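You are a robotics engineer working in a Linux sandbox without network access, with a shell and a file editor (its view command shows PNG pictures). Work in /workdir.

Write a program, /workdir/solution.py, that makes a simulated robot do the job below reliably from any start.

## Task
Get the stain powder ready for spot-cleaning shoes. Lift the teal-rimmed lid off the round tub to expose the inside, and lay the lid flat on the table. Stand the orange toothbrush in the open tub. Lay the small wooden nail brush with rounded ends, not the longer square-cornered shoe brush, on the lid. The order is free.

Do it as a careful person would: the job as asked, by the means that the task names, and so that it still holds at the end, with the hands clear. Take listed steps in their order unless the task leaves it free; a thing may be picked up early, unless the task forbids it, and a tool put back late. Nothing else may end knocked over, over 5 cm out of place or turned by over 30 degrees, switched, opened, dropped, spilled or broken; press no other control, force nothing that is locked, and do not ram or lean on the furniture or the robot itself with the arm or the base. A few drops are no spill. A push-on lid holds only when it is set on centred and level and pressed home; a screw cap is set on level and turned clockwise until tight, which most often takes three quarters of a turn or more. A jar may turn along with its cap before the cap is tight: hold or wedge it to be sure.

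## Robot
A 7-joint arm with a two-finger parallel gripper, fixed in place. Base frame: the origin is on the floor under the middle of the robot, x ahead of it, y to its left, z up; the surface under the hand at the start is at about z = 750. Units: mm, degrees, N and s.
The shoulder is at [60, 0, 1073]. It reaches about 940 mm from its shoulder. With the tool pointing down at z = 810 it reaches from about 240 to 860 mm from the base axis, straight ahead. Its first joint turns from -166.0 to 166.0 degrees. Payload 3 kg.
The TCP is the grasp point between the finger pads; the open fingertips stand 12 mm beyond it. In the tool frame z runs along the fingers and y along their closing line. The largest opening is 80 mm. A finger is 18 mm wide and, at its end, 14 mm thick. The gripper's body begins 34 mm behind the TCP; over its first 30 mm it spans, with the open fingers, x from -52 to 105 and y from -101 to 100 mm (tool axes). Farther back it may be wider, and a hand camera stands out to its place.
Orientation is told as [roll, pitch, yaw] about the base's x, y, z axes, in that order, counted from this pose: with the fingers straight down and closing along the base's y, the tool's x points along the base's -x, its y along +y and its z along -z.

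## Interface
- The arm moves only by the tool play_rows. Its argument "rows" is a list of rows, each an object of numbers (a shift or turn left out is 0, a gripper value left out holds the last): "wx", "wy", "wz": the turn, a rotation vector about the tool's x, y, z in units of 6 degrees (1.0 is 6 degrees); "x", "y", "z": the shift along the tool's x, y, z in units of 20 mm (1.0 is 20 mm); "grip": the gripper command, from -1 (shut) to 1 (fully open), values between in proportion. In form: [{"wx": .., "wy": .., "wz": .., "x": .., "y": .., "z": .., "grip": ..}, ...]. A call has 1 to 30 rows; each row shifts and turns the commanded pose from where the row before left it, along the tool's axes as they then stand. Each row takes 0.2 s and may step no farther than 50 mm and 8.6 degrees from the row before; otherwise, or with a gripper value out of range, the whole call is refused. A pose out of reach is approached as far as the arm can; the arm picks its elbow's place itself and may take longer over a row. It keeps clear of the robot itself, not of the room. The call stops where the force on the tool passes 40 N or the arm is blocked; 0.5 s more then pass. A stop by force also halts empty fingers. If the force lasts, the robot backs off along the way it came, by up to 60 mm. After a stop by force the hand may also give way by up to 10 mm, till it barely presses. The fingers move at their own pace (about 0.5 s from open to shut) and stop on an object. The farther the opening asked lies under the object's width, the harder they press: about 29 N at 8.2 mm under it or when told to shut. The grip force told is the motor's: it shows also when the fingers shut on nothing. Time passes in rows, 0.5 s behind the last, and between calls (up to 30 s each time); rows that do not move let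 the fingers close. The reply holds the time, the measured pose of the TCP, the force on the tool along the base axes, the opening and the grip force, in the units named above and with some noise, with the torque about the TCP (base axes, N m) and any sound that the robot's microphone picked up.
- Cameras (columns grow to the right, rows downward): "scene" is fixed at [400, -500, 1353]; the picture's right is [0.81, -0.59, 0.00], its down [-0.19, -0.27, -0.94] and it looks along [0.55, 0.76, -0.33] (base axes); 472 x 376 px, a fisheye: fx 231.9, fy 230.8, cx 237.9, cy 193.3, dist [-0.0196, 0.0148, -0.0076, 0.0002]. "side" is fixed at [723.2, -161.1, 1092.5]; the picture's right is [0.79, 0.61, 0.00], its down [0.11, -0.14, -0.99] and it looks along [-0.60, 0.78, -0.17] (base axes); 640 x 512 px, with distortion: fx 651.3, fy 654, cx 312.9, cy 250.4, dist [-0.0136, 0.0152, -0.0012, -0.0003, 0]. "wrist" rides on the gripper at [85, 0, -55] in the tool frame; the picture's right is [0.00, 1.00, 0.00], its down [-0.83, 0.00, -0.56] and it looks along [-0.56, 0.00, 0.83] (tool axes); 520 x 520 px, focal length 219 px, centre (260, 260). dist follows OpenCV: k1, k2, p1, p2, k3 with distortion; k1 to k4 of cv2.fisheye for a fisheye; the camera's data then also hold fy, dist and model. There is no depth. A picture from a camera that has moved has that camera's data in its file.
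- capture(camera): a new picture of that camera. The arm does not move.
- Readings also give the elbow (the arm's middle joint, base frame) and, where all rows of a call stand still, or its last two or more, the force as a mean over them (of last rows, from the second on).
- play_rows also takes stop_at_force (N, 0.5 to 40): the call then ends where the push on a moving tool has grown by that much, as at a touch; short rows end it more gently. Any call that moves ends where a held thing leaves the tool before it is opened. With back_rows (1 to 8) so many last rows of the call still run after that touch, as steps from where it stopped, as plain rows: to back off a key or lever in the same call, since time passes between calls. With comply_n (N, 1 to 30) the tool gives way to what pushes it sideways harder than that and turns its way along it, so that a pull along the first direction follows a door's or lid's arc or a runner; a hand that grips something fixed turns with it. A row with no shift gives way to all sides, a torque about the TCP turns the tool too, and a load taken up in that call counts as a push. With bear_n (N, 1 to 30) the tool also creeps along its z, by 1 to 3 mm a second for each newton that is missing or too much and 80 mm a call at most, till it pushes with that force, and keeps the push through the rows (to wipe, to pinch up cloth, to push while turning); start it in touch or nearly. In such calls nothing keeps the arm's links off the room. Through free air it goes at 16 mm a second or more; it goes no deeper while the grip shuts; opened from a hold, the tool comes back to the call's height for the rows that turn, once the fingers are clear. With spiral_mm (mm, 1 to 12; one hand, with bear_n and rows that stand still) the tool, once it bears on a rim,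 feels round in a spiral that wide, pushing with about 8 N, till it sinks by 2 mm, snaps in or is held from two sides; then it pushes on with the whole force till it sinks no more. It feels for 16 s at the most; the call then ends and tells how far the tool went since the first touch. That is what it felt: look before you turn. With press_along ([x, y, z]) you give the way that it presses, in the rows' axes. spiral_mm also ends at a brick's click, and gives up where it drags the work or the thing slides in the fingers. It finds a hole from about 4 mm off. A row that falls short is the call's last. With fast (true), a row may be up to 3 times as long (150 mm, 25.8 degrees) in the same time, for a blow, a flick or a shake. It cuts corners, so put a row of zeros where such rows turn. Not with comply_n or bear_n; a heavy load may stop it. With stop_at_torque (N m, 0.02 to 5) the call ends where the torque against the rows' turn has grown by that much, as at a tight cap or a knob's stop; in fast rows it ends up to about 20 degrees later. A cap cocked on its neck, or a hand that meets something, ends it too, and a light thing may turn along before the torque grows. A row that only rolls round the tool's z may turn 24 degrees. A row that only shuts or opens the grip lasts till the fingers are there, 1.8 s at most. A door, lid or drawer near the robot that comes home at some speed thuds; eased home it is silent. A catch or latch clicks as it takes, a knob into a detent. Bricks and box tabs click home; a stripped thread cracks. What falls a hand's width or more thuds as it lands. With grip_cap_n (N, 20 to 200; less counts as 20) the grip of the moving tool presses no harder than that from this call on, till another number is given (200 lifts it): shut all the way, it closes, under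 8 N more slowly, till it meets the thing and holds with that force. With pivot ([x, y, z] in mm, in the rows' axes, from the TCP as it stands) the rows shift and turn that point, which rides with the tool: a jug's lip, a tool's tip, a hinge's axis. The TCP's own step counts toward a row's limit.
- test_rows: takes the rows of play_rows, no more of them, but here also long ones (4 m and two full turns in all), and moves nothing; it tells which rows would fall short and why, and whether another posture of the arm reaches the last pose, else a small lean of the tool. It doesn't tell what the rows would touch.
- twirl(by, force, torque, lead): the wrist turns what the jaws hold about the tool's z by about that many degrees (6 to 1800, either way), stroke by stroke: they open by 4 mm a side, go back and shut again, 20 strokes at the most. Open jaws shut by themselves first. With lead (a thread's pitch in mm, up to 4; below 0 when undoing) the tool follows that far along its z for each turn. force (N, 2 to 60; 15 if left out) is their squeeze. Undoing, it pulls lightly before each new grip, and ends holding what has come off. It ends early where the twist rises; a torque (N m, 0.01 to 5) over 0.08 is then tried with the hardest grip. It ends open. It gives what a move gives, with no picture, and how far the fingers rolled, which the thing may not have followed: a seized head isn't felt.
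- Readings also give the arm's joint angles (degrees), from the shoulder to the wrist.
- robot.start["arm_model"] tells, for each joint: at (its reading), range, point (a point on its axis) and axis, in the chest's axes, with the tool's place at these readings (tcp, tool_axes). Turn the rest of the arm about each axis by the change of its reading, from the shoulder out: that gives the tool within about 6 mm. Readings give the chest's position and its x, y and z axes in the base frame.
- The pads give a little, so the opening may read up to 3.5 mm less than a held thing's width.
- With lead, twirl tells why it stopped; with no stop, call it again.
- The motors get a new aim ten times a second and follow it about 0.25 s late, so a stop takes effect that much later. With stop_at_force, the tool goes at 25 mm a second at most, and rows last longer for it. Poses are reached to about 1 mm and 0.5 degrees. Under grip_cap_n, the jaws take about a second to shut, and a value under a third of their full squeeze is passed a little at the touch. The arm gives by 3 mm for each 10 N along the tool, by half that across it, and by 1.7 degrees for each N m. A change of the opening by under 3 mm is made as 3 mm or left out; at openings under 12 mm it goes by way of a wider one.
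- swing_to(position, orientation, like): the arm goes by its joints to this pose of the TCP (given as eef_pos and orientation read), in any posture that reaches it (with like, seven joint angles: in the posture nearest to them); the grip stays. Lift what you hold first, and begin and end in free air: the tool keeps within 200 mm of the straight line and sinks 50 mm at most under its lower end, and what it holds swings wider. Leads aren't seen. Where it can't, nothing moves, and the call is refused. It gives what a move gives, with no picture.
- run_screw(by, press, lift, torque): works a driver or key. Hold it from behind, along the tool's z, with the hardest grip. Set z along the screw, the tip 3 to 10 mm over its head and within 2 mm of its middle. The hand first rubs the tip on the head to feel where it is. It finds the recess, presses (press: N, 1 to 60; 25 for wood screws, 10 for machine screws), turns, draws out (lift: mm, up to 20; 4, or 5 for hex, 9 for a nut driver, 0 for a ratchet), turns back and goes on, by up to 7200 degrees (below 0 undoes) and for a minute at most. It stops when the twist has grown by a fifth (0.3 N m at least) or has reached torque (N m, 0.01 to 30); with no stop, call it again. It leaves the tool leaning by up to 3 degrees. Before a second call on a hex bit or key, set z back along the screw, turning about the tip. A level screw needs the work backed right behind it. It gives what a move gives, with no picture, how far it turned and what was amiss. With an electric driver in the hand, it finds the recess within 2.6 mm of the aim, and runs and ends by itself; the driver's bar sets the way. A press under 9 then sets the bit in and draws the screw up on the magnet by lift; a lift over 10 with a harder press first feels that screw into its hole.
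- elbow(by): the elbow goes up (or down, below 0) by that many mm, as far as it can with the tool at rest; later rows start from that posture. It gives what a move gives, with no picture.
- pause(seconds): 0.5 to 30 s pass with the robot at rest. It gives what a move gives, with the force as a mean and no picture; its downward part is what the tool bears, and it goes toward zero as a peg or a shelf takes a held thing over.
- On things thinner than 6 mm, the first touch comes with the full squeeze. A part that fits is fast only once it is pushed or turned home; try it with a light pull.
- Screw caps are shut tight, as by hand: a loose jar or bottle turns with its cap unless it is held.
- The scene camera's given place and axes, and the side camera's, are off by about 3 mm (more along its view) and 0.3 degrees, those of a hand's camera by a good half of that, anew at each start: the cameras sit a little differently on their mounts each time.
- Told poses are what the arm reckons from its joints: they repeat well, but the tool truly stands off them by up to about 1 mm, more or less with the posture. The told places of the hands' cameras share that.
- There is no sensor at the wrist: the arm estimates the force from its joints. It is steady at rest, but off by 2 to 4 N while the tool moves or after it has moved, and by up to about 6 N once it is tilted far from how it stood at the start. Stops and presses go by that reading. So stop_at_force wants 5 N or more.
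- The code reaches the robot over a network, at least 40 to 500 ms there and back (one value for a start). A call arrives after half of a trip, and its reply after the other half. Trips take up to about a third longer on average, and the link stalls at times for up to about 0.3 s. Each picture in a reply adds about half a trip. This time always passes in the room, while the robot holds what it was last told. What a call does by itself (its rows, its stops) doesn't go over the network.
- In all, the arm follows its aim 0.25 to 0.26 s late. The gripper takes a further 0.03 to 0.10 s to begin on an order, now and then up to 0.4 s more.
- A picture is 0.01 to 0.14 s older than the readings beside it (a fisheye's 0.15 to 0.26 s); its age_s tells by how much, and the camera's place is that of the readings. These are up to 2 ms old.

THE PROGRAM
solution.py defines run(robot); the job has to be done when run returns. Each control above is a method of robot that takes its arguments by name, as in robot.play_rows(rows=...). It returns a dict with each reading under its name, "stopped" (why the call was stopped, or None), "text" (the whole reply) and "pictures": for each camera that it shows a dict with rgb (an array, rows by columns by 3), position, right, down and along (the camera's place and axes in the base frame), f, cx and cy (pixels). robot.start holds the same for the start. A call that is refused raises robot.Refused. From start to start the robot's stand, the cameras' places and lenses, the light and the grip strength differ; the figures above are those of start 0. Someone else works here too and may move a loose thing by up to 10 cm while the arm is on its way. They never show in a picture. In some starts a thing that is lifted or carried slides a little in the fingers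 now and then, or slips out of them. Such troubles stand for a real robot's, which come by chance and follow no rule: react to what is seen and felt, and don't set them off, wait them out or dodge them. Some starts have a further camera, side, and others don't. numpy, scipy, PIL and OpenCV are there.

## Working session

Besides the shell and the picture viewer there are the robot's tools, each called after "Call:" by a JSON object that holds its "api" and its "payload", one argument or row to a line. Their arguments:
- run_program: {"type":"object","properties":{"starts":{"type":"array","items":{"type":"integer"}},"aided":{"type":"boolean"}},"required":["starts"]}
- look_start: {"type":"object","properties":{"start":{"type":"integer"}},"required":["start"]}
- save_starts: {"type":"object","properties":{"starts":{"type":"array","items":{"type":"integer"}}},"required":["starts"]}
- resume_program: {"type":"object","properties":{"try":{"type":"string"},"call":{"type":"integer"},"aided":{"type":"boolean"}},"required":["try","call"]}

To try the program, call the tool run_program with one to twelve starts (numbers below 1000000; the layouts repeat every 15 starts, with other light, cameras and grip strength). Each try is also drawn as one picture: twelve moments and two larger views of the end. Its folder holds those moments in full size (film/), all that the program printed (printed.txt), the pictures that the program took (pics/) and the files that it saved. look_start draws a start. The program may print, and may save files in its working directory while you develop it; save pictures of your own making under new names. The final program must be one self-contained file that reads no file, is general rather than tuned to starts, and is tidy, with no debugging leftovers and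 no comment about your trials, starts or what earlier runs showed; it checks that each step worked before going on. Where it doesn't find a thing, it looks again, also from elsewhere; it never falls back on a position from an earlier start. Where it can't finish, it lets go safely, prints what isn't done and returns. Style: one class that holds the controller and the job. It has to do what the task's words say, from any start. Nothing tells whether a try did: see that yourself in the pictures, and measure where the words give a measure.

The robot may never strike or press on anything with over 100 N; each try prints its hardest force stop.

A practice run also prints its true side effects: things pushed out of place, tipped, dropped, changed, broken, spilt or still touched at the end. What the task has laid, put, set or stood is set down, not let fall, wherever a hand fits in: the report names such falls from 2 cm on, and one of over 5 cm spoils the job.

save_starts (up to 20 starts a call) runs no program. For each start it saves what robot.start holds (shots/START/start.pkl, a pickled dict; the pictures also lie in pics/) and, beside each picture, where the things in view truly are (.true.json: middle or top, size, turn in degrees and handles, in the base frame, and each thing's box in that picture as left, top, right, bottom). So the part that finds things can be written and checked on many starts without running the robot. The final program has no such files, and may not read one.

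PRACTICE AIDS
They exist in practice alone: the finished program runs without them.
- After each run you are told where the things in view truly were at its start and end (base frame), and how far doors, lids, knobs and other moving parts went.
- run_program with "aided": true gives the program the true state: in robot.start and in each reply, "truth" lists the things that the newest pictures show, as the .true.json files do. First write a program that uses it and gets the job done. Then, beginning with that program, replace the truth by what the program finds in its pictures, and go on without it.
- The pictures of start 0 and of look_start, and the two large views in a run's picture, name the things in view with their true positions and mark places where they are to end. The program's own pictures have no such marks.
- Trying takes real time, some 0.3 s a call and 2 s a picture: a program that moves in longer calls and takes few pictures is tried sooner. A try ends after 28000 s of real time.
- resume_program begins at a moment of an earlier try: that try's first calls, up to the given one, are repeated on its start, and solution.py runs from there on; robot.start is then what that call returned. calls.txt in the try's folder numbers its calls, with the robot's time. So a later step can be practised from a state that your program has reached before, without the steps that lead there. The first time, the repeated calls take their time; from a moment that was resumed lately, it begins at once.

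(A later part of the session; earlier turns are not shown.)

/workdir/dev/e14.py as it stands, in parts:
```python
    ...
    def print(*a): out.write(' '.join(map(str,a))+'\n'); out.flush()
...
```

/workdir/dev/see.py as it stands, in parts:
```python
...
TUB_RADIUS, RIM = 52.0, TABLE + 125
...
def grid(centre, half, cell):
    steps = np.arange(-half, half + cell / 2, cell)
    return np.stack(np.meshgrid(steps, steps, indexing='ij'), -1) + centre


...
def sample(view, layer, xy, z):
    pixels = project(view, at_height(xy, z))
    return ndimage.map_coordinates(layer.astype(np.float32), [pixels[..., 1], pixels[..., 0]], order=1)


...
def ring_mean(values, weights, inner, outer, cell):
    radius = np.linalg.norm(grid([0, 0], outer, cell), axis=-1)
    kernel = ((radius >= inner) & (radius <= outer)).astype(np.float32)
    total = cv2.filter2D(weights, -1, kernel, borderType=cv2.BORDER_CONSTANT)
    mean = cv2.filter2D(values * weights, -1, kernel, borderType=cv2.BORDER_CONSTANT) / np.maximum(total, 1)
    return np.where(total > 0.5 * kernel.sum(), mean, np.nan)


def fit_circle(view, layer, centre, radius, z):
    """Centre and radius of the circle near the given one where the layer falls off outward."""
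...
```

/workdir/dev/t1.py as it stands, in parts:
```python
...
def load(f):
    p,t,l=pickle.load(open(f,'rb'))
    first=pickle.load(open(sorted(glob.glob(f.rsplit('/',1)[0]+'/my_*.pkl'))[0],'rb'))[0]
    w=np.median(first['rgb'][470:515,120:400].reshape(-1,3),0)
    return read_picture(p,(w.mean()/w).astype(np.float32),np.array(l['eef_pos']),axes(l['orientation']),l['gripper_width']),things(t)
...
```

View /tmp/m.png

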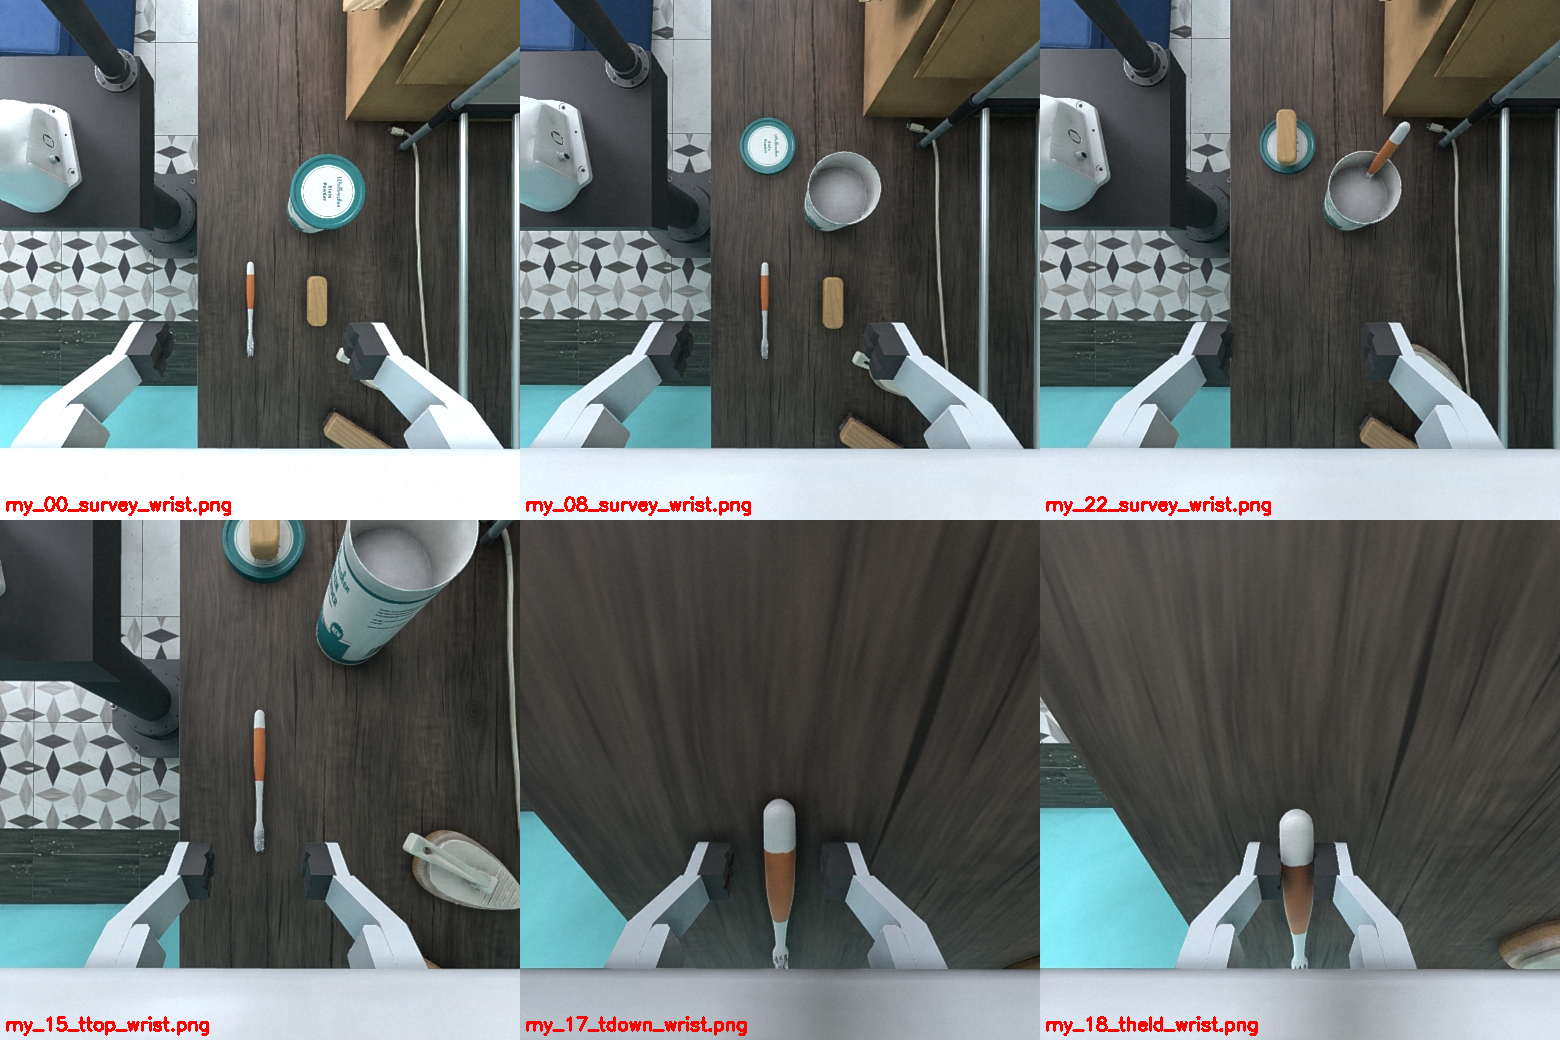

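```bash
cd /workdir; python dev/t1.py nail 'runs/024_*/my_*survey*.pkl' 'runs/024_*/my_*ntop*.pkl' 'runs/024_*/my_*nabove*.pkl' 'runs/024_*/my_*ndown*.pkl' | cut -c5- | sed 's/start//; s/my_//' | paste - - | head -80
```

```text
10/00_survey 767.0 [ 1.8 -1.2] h0.9 l99 w42 f0.91	10/08_survey 767.0 [ 1.4 -0.2] h0.5 l98 w42 f0.92
10/09_ntop 767.0 [ 0.1 -1.2] h-0.2 l96 w38 f0.88	10/10_nabove 767.0 [ 0.8 -1.2] h-0.2 l101 w36 f0.90
10/11_ndown 767.0 None	10/14_survey 776.0 [-3.5 -0.4] h-0.3 l96 w32 f0.93
10/22_survey 776.0 [-3.1 -0.8] h0.2 l97 w32 f0.95	11/00_survey 767.0 [-1.5  3.7] h0.4 l101 w45 f0.88
11/08_survey 767.0 [-1.5  3.1] h0.4 l99 w42 f0.95	11/09_ntop 767.0 [-0.6  3.3] h-0.4 l98 w39 f0.92
11/10_nabove 767.0 [-0.2  3.4] h0.4 l99 w37 f0.92	11/11_ndown 767.0 None
11/14_survey 767.0 [-1.1  3.5] h1.1 l102 w43 f0.91	11/15_ntop 767.0 [-0.6  3.9] h-0.2 l97 w39 f0.93
11/16_nabove 767.0 [0.4 3.6] h0.7 l100 w37 f0.91	11/17_ndown 767.0 None
11/20_survey 776.0 [-5.3  4.8] h0.6 l102 w37 f0.84	11/28_survey 776.0 [-5.2  4.7] h0.8 l101 w39 f0.84
13/00_survey 767.0 [-2.6 -3.2] h0.9 l101 w43 f0.91	13/08_survey 767.0 [-3.4 -3.6] h0.6 l98 w44 f0.92
13/09_ntop 767.0 [-1.6 -1.8] h-0.2 l98 w39 f0.93	13/10_nabove 767.0 [-0.9 -1.3] h-0.2 l101 w38 f0.91
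13/11_ndown 767.0 None	13/14_survey 776.0 [-7.5 -2.9] h0.7 l103 w37 f0.83
13/22_survey 776.0 [-8.2 -2.6] h0.2 l103 w37 f0.87	14/00_survey 767.0 [0.  2.9] h0.7 l100 w44 f0.94
14/08_survey 767.0 [-0.1  2. ] h0.8 l100 w42 f0.92	14/09_ntop 767.0 [-1.2  2.3] h-0.2 l97 w39 f0.94
14/10_nabove 767.0 None	14/11_nabove 767.0 [-2.   2.3] h0.3 l102 w38 f0.90
14/12_ndown 767.0 None	14/15_survey 776.0 [-6.6  1.1] h0.8 l101 w38 f0.87
14/23_survey 776.0 [-6.1  2.3] h0.1 l100 w37 f0.87	15/00_survey 767.0 [-0.8 -0.8] h1.3 l103 w46 f0.90
15/08_survey 767.0 [-0.9 -0.9] h0.8 l102 w45 f0.89	15/09_ntop 767.0 [1.3 0.7] h-0.2 l98 w40 f0.91
15/10_nabove 767.0 None	15/11_nabove 767.0 [0.2 1.4] h-0.6 l101 w38 f0.90
15/12_nabove 767.0 [0.3 1.2] h0.0 l99 w38 f0.90	15/13_ndown 767.0 None
15/16_survey 776.0 [-1.9  0. ] h0.1 l98 w36 f0.88	15/22_survey 776.0 [-1.9 -0. ] h0.6 l100 w36 f0.87
15/30_survey 776.0 [-1.9 -0.4] h0.7 l99 w37 f0.84	7/00_survey 767.0 [ 1.6 -3. ] h0.3 l103 w41 f0.93
7/08_survey 767.0 [ 2.  -2.7] h0.5 l102 w42 f0.93	7/09_ntop 767.0 [ 1.6 -1.8] h-0.3 l98 w39 f0.95
7/10_nabove 767.0 [ 19.7 -10.6] h-0.4 l98 w40 f0.89	7/11_nabove 767.0 [ 1.2 -0.1] h-1.2 l101 w37 f0.92
7/12_nabove 767.0 [ 1.4 -0.3] h-1.4 l102 w37 f0.91	8/00_survey 767.0 [-4.7  0.9] h0.5 l101 w47 f0.91
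8/08_survey 767.0 [-4.7  1.5] h0.7 l104 w46 f0.92	8/09_ntop 767.0 [-3.4  0.9] h0.3 l99 w40 f0.95
8/10_nabove 767.0 [-4.   1.3] h0.3 l102 w39 f0.90	8/11_ndown 767.0 None
8/14_survey 776.0 [-12.    0.3] h0.7 l103 w38 f0.84	8/22_survey 776.0 [-11.3   0.3] h1.1 l103 w40 f0.82
9/00_survey 767.0 [ 3.4 -2.1] h0.8 l103 w45 f0.92	9/08_survey 767.0 [ 3.2 -1.9] h0.4 l100 w46 f0.93
9/09_ntop 767.0 [ 4.1 -1.6] h-0.1 l99 w39 f0.95	9/10_nabove 767.0 [ 3.9 -0.5] h0.0 l103 w39 f0.90
9/11_ndown 767.0 None	9/14_survey 776.0 [-2.8 -1.5] h0.4 l101 w38 f0.85
9/22_survey 776.0 [-3.1 -1.6] h0.9 l103 w38 f0.84	
```

```bash
cd /workdir; python dev/t1.py tooth 'runs/024_*/my_*survey*.pkl' 'runs/024_*/my_*ttop*.pkl' 'runs/024_*/my_*tabove*.pkl' 'runs/024_*/my_*tdown*.pkl' | cut -c5- | sed 's/start//; s/my_//' | paste - - | head -80
```

```text
10/00_survey 758.0 [-1.3 -0.5] h1.2 l61 w16	10/08_survey 758.0 [-0.7 -1.7] h0.3 l62 w16
10/14_survey 758.0 [-1.2 -2.2] h0.2 l62 w14	10/15_ttop 758.0 [-1.4 -1.8] h0.8 l66 w15
10/16_tabove 758.0 [ 0.2 -1.2] h0.2 l66 w14	10/17_tdown 758.0 None
10/22_survey 848.0 None	11/00_survey 758.0 [-4.7  4.3] h-1.0 l64 w19
11/08_survey 758.0 [-4.   5.4] h0.1 l63 w18	11/14_survey 758.0 [-4.3  5.1] h0.1 l63 w16
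11/20_survey 758.0 [-3.1  5.3] h1.1 l64 w16	11/21_ttop 758.0 [-3.8  3.8] h-0.2 l67 w16
11/22_tabove 758.0 [-1.9  3.2] h-0.2 l67 w15	11/23_tdown 758.0 None
11/28_survey 848.0 None	13/00_survey 758.0 [-5.4 -2.8] h-0.6 l63 w17
13/08_survey 758.0 [-4.9 -2.8] h-0.6 l64 w17	13/14_survey 758.0 [-5.  -3.2] h-0.3 l64 w18
13/15_ttop 758.0 [-4.5 -1.9] h-0.1 l66 w15	13/16_tabove 758.0 [-2.5 -2. ] h-0.3 l67 w15
13/17_tdown 758.0 None	13/22_survey 848.0 None
14/00_survey 758.0 [-2.4  1.9] h0.2 l63 w17	14/08_survey 758.0 [-3.5  2.3] h0.1 l66 w16
14/15_survey 758.0 [-3.7  1.8] h-0.7 l64 w16	14/16_ttop 758.0 [-4.4  3. ] h0.4 l66 w15
14/17_tabove 758.0 [-2.5  2.5] h-0.5 l68 w13	14/18_tdown 758.0 None
14/23_survey 848.0 None	15/00_survey 758.0 [-1.7  1. ] h0.0 l61 w16
15/08_survey 758.0 [-0.9  0.6] h0.1 l64 w18	15/16_survey 758.0 [-1.1  0.6] h0.9 l63 w18
15/17_ttop 758.0 [-0.5  1. ] h0.3 l65 w16	15/18_tabove 758.0 [-0.4  2. ] h-0.2 l66 w15
15/19_tdown 758.0 None	15/22_survey 758.0 [-2.2  0.5] h-0.7 l64 w17
15/23_ttop 758.0 [-1.6  0.9] h-0.1 l66 w16	15/24_tabove 758.0 [-1.   1.2] h-0.9 l66 w15
15/25_tdown 758.0 None	15/30_survey 848.0 None
7/00_survey 758.0 [ 0.1 -2.9] h-0.1 l63 w18	7/08_survey 758.0 [-0.3 -3.6] h0.3 l65 w18
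8/00_survey 758.0 [-6.3  0.9] h-0.0 l63 w18	8/08_survey 758.0 [-6.9  1.2] h0.1 l63 w18
8/14_survey 758.0 [-6.   0.5] h0.5 l63 w18	8/15_ttop 758.0 [-7.3  1.3] h0.3 l67 w16
8/16_tabove 758.0 [-5.3  1. ] h-0.4 l67 w16	8/17_tdown 758.0 None
8/22_survey 848.0 None	9/00_survey 758.0 [ 0.7 -1.9] h0.1 l61 w16
9/08_survey 758.0 [ 0.6 -2.3] h-0.6 l63 w18	9/14_survey 758.0 [ 0.9 -1.5] h-0.0 l63 w18
9/15_ttop 758.0 [ 0.4 -0.7] h0.4 l67 w16	9/16_tabove 758.0 [ 2.7 -0.6] h-0.6 l67 w14
9/17_tdown 758.0 None	9/22_survey 848.0 None
```

```bash
cd /workdir; cat > /tmp/wb.py <<'E'
import sys,glob,pickle; sys.path.insert(0,'dev')
import numpy as np
np.set_printoptions(precision=2,suppress=True,linewidth=200)
def w(rgb): return np.median(rgb[470:515,120:400].reshape(-1,3),0)
for s in (7,8,9,10,11,13,14,15):
    st=pickle.load(open(f'shots/{s}/start.pkl','rb'))
    a=w(st['pictures']['wrist']['rgb']); out=[a,a.mean()/a]
    for f in sorted(glob.glob(f'runs/024_start{s}/my_*survey*.pkl'))[:2]+sorted(glob.glob(f'runs/024_start{s}/my_*nabove*.pkl'))[:1]:
        a=w(pickle.load(open(f,'rb'))[0]['rgb']); out+=[int(a.mean()),a.mean()/a]
    print(s,*out)
from t1 import *
for s in (8,9,10,11,13,14):
    f=sorted(glob.glob(f'runs/024_start{s}/my_*survey*.pkl'))[-1]
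    v,T=load(f); near=np.array(T['stain powder tub']['centre'][:2])
    xy = grid(near, 200, 2)
    value, seen = sample(v, v.value, xy, RIM), sample(v, v.seen, xy, RIM)
    pale = sample(v, v.grey, xy, RIM) * (value > 1.3 * np.median(value[seen > 0]))
    score = np.nan_to_num(ring_mean(pale, seen, 0, 50, 2) - ring_mean(pale, seen, 54, 62, 2))
    best = np.unravel_index(score.argmax(), score.shape)
    print(s,score[best],xy[best]-near,score[100,100],fit_circle(v, v.value, near, TUB_RADIUS, RIM))
E
python /tmp/wb.py
```

```text
7 [197. 192. 198.] [0.99 1.02 0.99] 232 [0.98 1.02 1.  ] 217 [0.98 1.02 1.  ] 169 [0.98 1.03 1.  ]
8 [224. 223. 221.] [0.99 1.   1.01] 234 [0.99 1.   1.01] 240 [0.99 1.   1.  ] 167 [0.99 1.   1.01]
9 [212. 209. 208.] [0.99 1.   1.01] 231 [0.98 1.01 1.01] 245 [0.98 1.01 1.01] 164 [0.97 1.01 1.02]
10 [200. 213. 221.] [1.06 0.99 0.96] 255 [1. 1. 1.] 237 [1.05 1.   0.96] 182 [1.04 1.   0.96]
11 [163. 158. 155.] [0.97 1.   1.02] 196 [0.97 1.01 1.02] 187 [0.98 1.01 1.02] 122 [0.97 1.01 1.02]
13 [210. 218. 227.] [1.04 1.   0.96] 232 [1.03 1.01 0.97] 226 [1.03 1.01 0.97] 152 [1.03 1.01 0.96]
14 [231. 231. 239.] [1.01 1.01 0.98] 216 [1.   1.02 0.98] 210 [1.   1.02 0.98] 202 [1.01 1.02 0.97]
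15 [174. 165. 161.] [0.96 1.01 1.04] 231 [0.96 1.01 1.03] 214 [0.96 1.01 1.03] 145 [0.95 1.01 1.04]
8 0.62510234 [24. -4.] 0.45212126 namespace(at=array([123. , 572.4]), radius=np.float64(53.12434030384775), z=875.0, n=np.int64(81))
9 0.61432886 [32. -8.] 0.48625034 namespace(at=array([130.4, 571.5]), radius=np.float64(52.59116280122708), z=875.0, n=np.int64(80))
10 0.61695564 [28. -8.] 0.5325027 namespace(at=array([127.4, 571.2]), radius=np.float64(52.82797588643841), z=875.0, n=np.int64(80))
11 0.6239361 [26.  0.] 0.5234457 namespace(at=array([126.7, 574.4]), radius=np.float64(51.901859847648126), z=875.0, n=np.int64(78))
13 0.6137011 [26. -8.] 0.49303606 namespace(at=array([125.2, 569.1]), radius=np.float64(52.474236906747606), z=875.0, n=np.int64(82))
14 0.611917 [28. -4.] 0.54210174 namespace(at=array([125.2, 574.1]), radius=np.float64(52.32889709374089), z=875.0, n=np.int64(80))
```

```bash
cd /workdir; cat > /tmp/t2.py <<'E'
import sys; sys.path.insert(0,'dev')
from t1 import *
def find_disc(view, layer, colour, radius, z):
    xy = grid(view.position[:2], 350, 2)
    slope = np.stack(np.gradient(sample(view, layer, xy, z)), -1)
    slope /= np.linalg.norm(slope, axis=-1, keepdims=True) + 0.01
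    offsets = grid([0, 0], radius + 4, 2)
    span = np.linalg.norm(offsets, axis=-1)
    edge, band = abs(span - radius) < 2, (span > radius - 12) & (span < radius - 3)
    seen=sample(view, view.seen, xy, z)
    def over(values, kernel): return cv2.filter2D(values, -1, kernel.astype(np.float32), borderType=cv2.BORDER_CONSTANT)
    score = -sum(over(slope[..., i]*seen, edge * offsets[..., i]) for i in (0, 1)) / edge.sum() / radius
    c=over(sample(view, colour, xy, z), band) / band.sum()
    score *= c > 0.5
    best = np.unravel_index(score.argmax(), score.shape)
    d = fit_circle(view, layer, xy[best], radius, z)
    s2=score.copy(); s2[np.linalg.norm(xy-xy[best],axis=-1)<12]=0
    return score[best],s2.max(),c[best],d
def show(r,t):
    s,s2,c,d=r
    return 's%.2f/%.2f c%.2f '%(s,s2,c)+('%s r%.1f n%d'%(d.at-t['centre'][:2],d.radius,d.n) if d and t else '-')
for f in sorted(glob.glob('runs/024_*/my_*survey*.pkl')+glob.glob('runs/024_start1[01]/my_*_lid*.pkl')):
    v,T=load(f); name='/'.join(f.split('/')[-2:])[9:-16]
    a=find_disc(v,v.value,v.grey&(v.value>1.3*np.median(v.value[v.seen])),52,RIM)
    print(name,T['lid']['centre'][2],'TUB',show(a,T['stain powder tub']),'| HI',show(find_disc(v,v.tealness,v.teal,55,879),T['lid']),'| LO',show(find_disc(v,v.tealness,v.teal,55,759),T['lid']))
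E
python /tmp/t2.py
```

```text
10/my_00_ 874.0 TUB s0.54/0.32 c0.51 [  9. -10.] r52.2 n40 | HI s0.89/0.32 c1.00 [ 1.5 -1.6] r55.3 n90 | LO s0.00/-0.00 c-0.00 -
10/my_ 874.0 TUB s-0.00/-0.00 c0.00 - | HI s0.91/0.23 c1.00 [ 1.7 -1. ] r55.0 n90 | LO s0.00/-0.00 c0.00 -
10/my_08_ 755.0 TUB s0.62/0.32 c0.89 [ 1.  -1.8] r52.7 n85 | HI s0.00/-0.00 c0.01 - | LO s0.86/0.27 c1.00 [ 2.2 -0.9] r55.2 n90
10/my_14_ 755.0 TUB s0.69/0.32 c0.88 [ 0.7 -2. ] r52.6 n84 | HI s0.00/0.00 c0.01 - | LO s0.70/-0.00 c0.84 [ 2.2 -1. ] r55.5 n79
10/my_22_ 755.0 TUB s0.47/0.31 c0.74 [ 0.4 -1.8] r52.8 n80 | HI s0.00/-0.00 c0.01 - | LO s0.70/0.26 c0.84 [ 1.8 -1. ] r55.4 n78
11/my_00_ 874.0 TUB s0.47/0.29 c0.50 [ 8.6 -5. ] r51.3 n41 | HI s0.87/0.27 c1.00 [1.  2.5] r54.5 n90 | LO s0.25/0.20 c0.50 -
11/my_ 874.0 TUB s-0.00/-0.00 c0.00 - | HI s0.75/0.27 c1.00 [-0.3  3.6] r53.3 n90 | LO s0.00/-0.00 c-0.00 -
11/my_08_ 755.0 TUB s0.72/0.28 c0.87 [0.8 3.7] r51.9 n82 | HI s0.00/-0.00 c0.00 - | LO s0.84/-0.00 c1.00 [1.5 5.6] r54.6 n90
11/my_14_ 755.0 TUB s0.68/0.29 c0.90 [0.9 3.6] r52.0 n86 | HI s0.00/0.00 c-0.00 - | LO s0.85/0.30 c1.00 [1.6 5.4] r54.5 n88
11/my_20_ 755.0 TUB s0.69/0.28 c0.91 [1.  3.6] r51.9 n85 | HI s0.00/-0.00 c0.00 - | LO s0.69/0.00 c0.83 [1.7 5.5] r54.6 n78
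11/my_28_ 755.0 TUB s0.65/0.29 c0.77 [0.7 3.4] r51.9 n78 | HI s0.00/0.00 c0.00 - | LO s0.68/0.00 c0.83 [2.  5.3] r54.7 n78
13/my_00_ 874.0 TUB s0.53/0.32 c0.53 [  6.4 -11.3] r51.6 n38 | HI s0.88/0.33 c1.00 [-0.9 -3.2] r54.9 n90 | LO s-0.00/-0.00 c0.00 -
13/my_08_ 755.0 TUB s0.63/0.32 c0.88 [-1.1 -2.9] r52.4 n83 | HI s0.00/-0.00 c0.00 - | LO s0.86/0.33 c1.00 [-1.6 -2.9] r55.4 n90
13/my_14_ 755.0 TUB s0.63/0.34 c0.87 [-0.8 -2.7] r52.4 n84 | HI s0.00/0.00 c0.01 - | LO s0.71/-0.00 c0.84 [-1.1 -2.7] r55.5 n78
13/my_22_ 755.0 TUB s0.59/0.34 c0.74 [-0.8 -2.9] r52.5 n82 | HI s0.00/0.00 c0.00 - | LO s0.69/-0.00 c0.83 [-0.9 -3. ] r55.5 n78
14/my_00_ 874.0 TUB s0.51/0.29 c0.50 [ 7.6 -6.3] r51.6 n39 | HI s0.87/0.25 c1.00 [0.4 2.1] r54.9 n90 | LO s0.20/-0.00 c0.50 -
14/my_08_ 755.0 TUB s0.66/0.29 c0.88 [-0.7  2.7] r52.3 n84 | HI s0.00/-0.00 c0.00 - | LO s0.85/0.25 c1.00 [0.9 3. ] r55.0 n90
14/my_15_ 755.0 TUB s0.64/0.32 c0.85 [-0.5  2.5] r52.3 n85 | HI s0.00/0.00 c0.00 - | LO s0.71/0.00 c0.84 [1.6 2.9] r55.1 n77
14/my_23_ 755.0 TUB s0.61/0.32 c0.72 [-0.8  2.1] r52.3 n80 | HI s0.00/-0.00 c0.00 - | LO s0.70/0.00 c0.83 [1.2 3. ] r55.2 n79
15/my_00_ 874.0 TUB s0.37/0.34 c0.89 - | HI s0.88/0.29 c1.00 [ 1.8 -1.2] r54.1 n90 | LO s0.00/-0.00 c-0.00 -
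15/my_08_ 755.0 TUB s0.80/0.35 c0.81 [ 2.3 -1.5] r51.7 n78 | HI s0.00/-0.00 c0.00 - | LO s0.85/0.27 c0.99 [4.6 0.1] r54.3 n90
15/my_16_ 755.0 TUB s0.79/0.37 c0.84 [ 2.  -1.2] r51.7 n78 | HI s0.00/-0.00 c0.00 - | LO s0.71/-0.00 c0.80 [4.6 0.5] r54.5 n79
15/my_22_ 755.0 TUB s0.75/0.36 c0.83 [ 2.3 -1.4] r51.7 n78 | HI s0.00/-0.00 c0.00 - | LO s0.69/-0.00 c0.81 [4.9 0.3] r54.4 n78
15/my_30_ 755.0 TUB s0.66/0.35 c0.68 [ 1.4 -0.7] r51.8 n74 | HI s0.00/-0.00 c0.00 - | LO s0.71/-0.00 c0.80 [4.4 0.8] r54.5 n77
7/my_00_ 874.0 TUB s0.35/0.31 c0.69 - | HI s0.89/0.22 c1.00 [ 1.9 -1.7] r54.9 n90 | LO s-0.00/-0.00 c0.00 -
7/my_08_ 878.0 TUB s0.36/0.34 c0.82 - | HI s0.89/0.28 c1.00 [ 1.8 -1.9] r55.0 n90 | LO s0.21/0.20 c0.50 -
8/my_00_ 874.0 TUB s0.61/0.32 c0.51 - | HI s0.87/0.25 c1.00 [-4.   0.8] r55.4 n90 | LO s-0.00/-0.00 c0.00 -
8/my_08_ 755.0 TUB s0.62/0.34 c0.89 [-3.8  1.6] r53.0 n87 | HI s0.00/-0.00 c0.00 - | LO s0.85/0.31 c0.99 [-4.3  1.1] r55.6 n90
8/my_14_ 755.0 TUB s0.61/0.33 c0.90 [-3.8  1.3] r53.1 n87 | HI s0.00/-0.00 c0.00 - | LO s0.69/-0.00 c0.83 [-4.3  0.8] r55.7 n77
8/my_22_ 755.0 TUB s0.46/0.34 c0.76 [-4.1  1.4] r53.1 n81 | HI s0.00/-0.00 c0.00 - | LO s0.69/0.00 c0.81 [-4.2  0.7] r55.7 n78
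9/my_00_ 874.0 TUB s0.55/0.33 c0.52 [11.9 -9.9] r51.7 n41 | HI s0.89/0.28 c1.00 [ 4.5 -1.8] r54.9 n90 | LO s0.00/-0.00 c0.00 -
9/my_08_ 755.0 TUB s0.63/0.32 c0.87 [ 3.6 -1.8] r52.6 n85 | HI s0.00/-0.00 c0.00 - | LO s0.86/-0.00 c1.00 [ 4.  -0.9] r55.2 n90
9/my_14_ 755.0 TUB s0.70/0.33 c0.89 [ 3.8 -2. ] r52.5 n82 | HI s0.00/0.00 c0.00 - | LO s0.71/0.00 c0.84 [ 5. -1.] r55.4 n78
9/my_22_ 755.0 TUB s0.60/0.32 c0.74 [ 3.4 -1.5] r52.6 n80 | HI s0.00/-0.00 c0.00 - | LO s0.70/-0.00 c0.83 [ 4.5 -0.9] r55.4 n78
```

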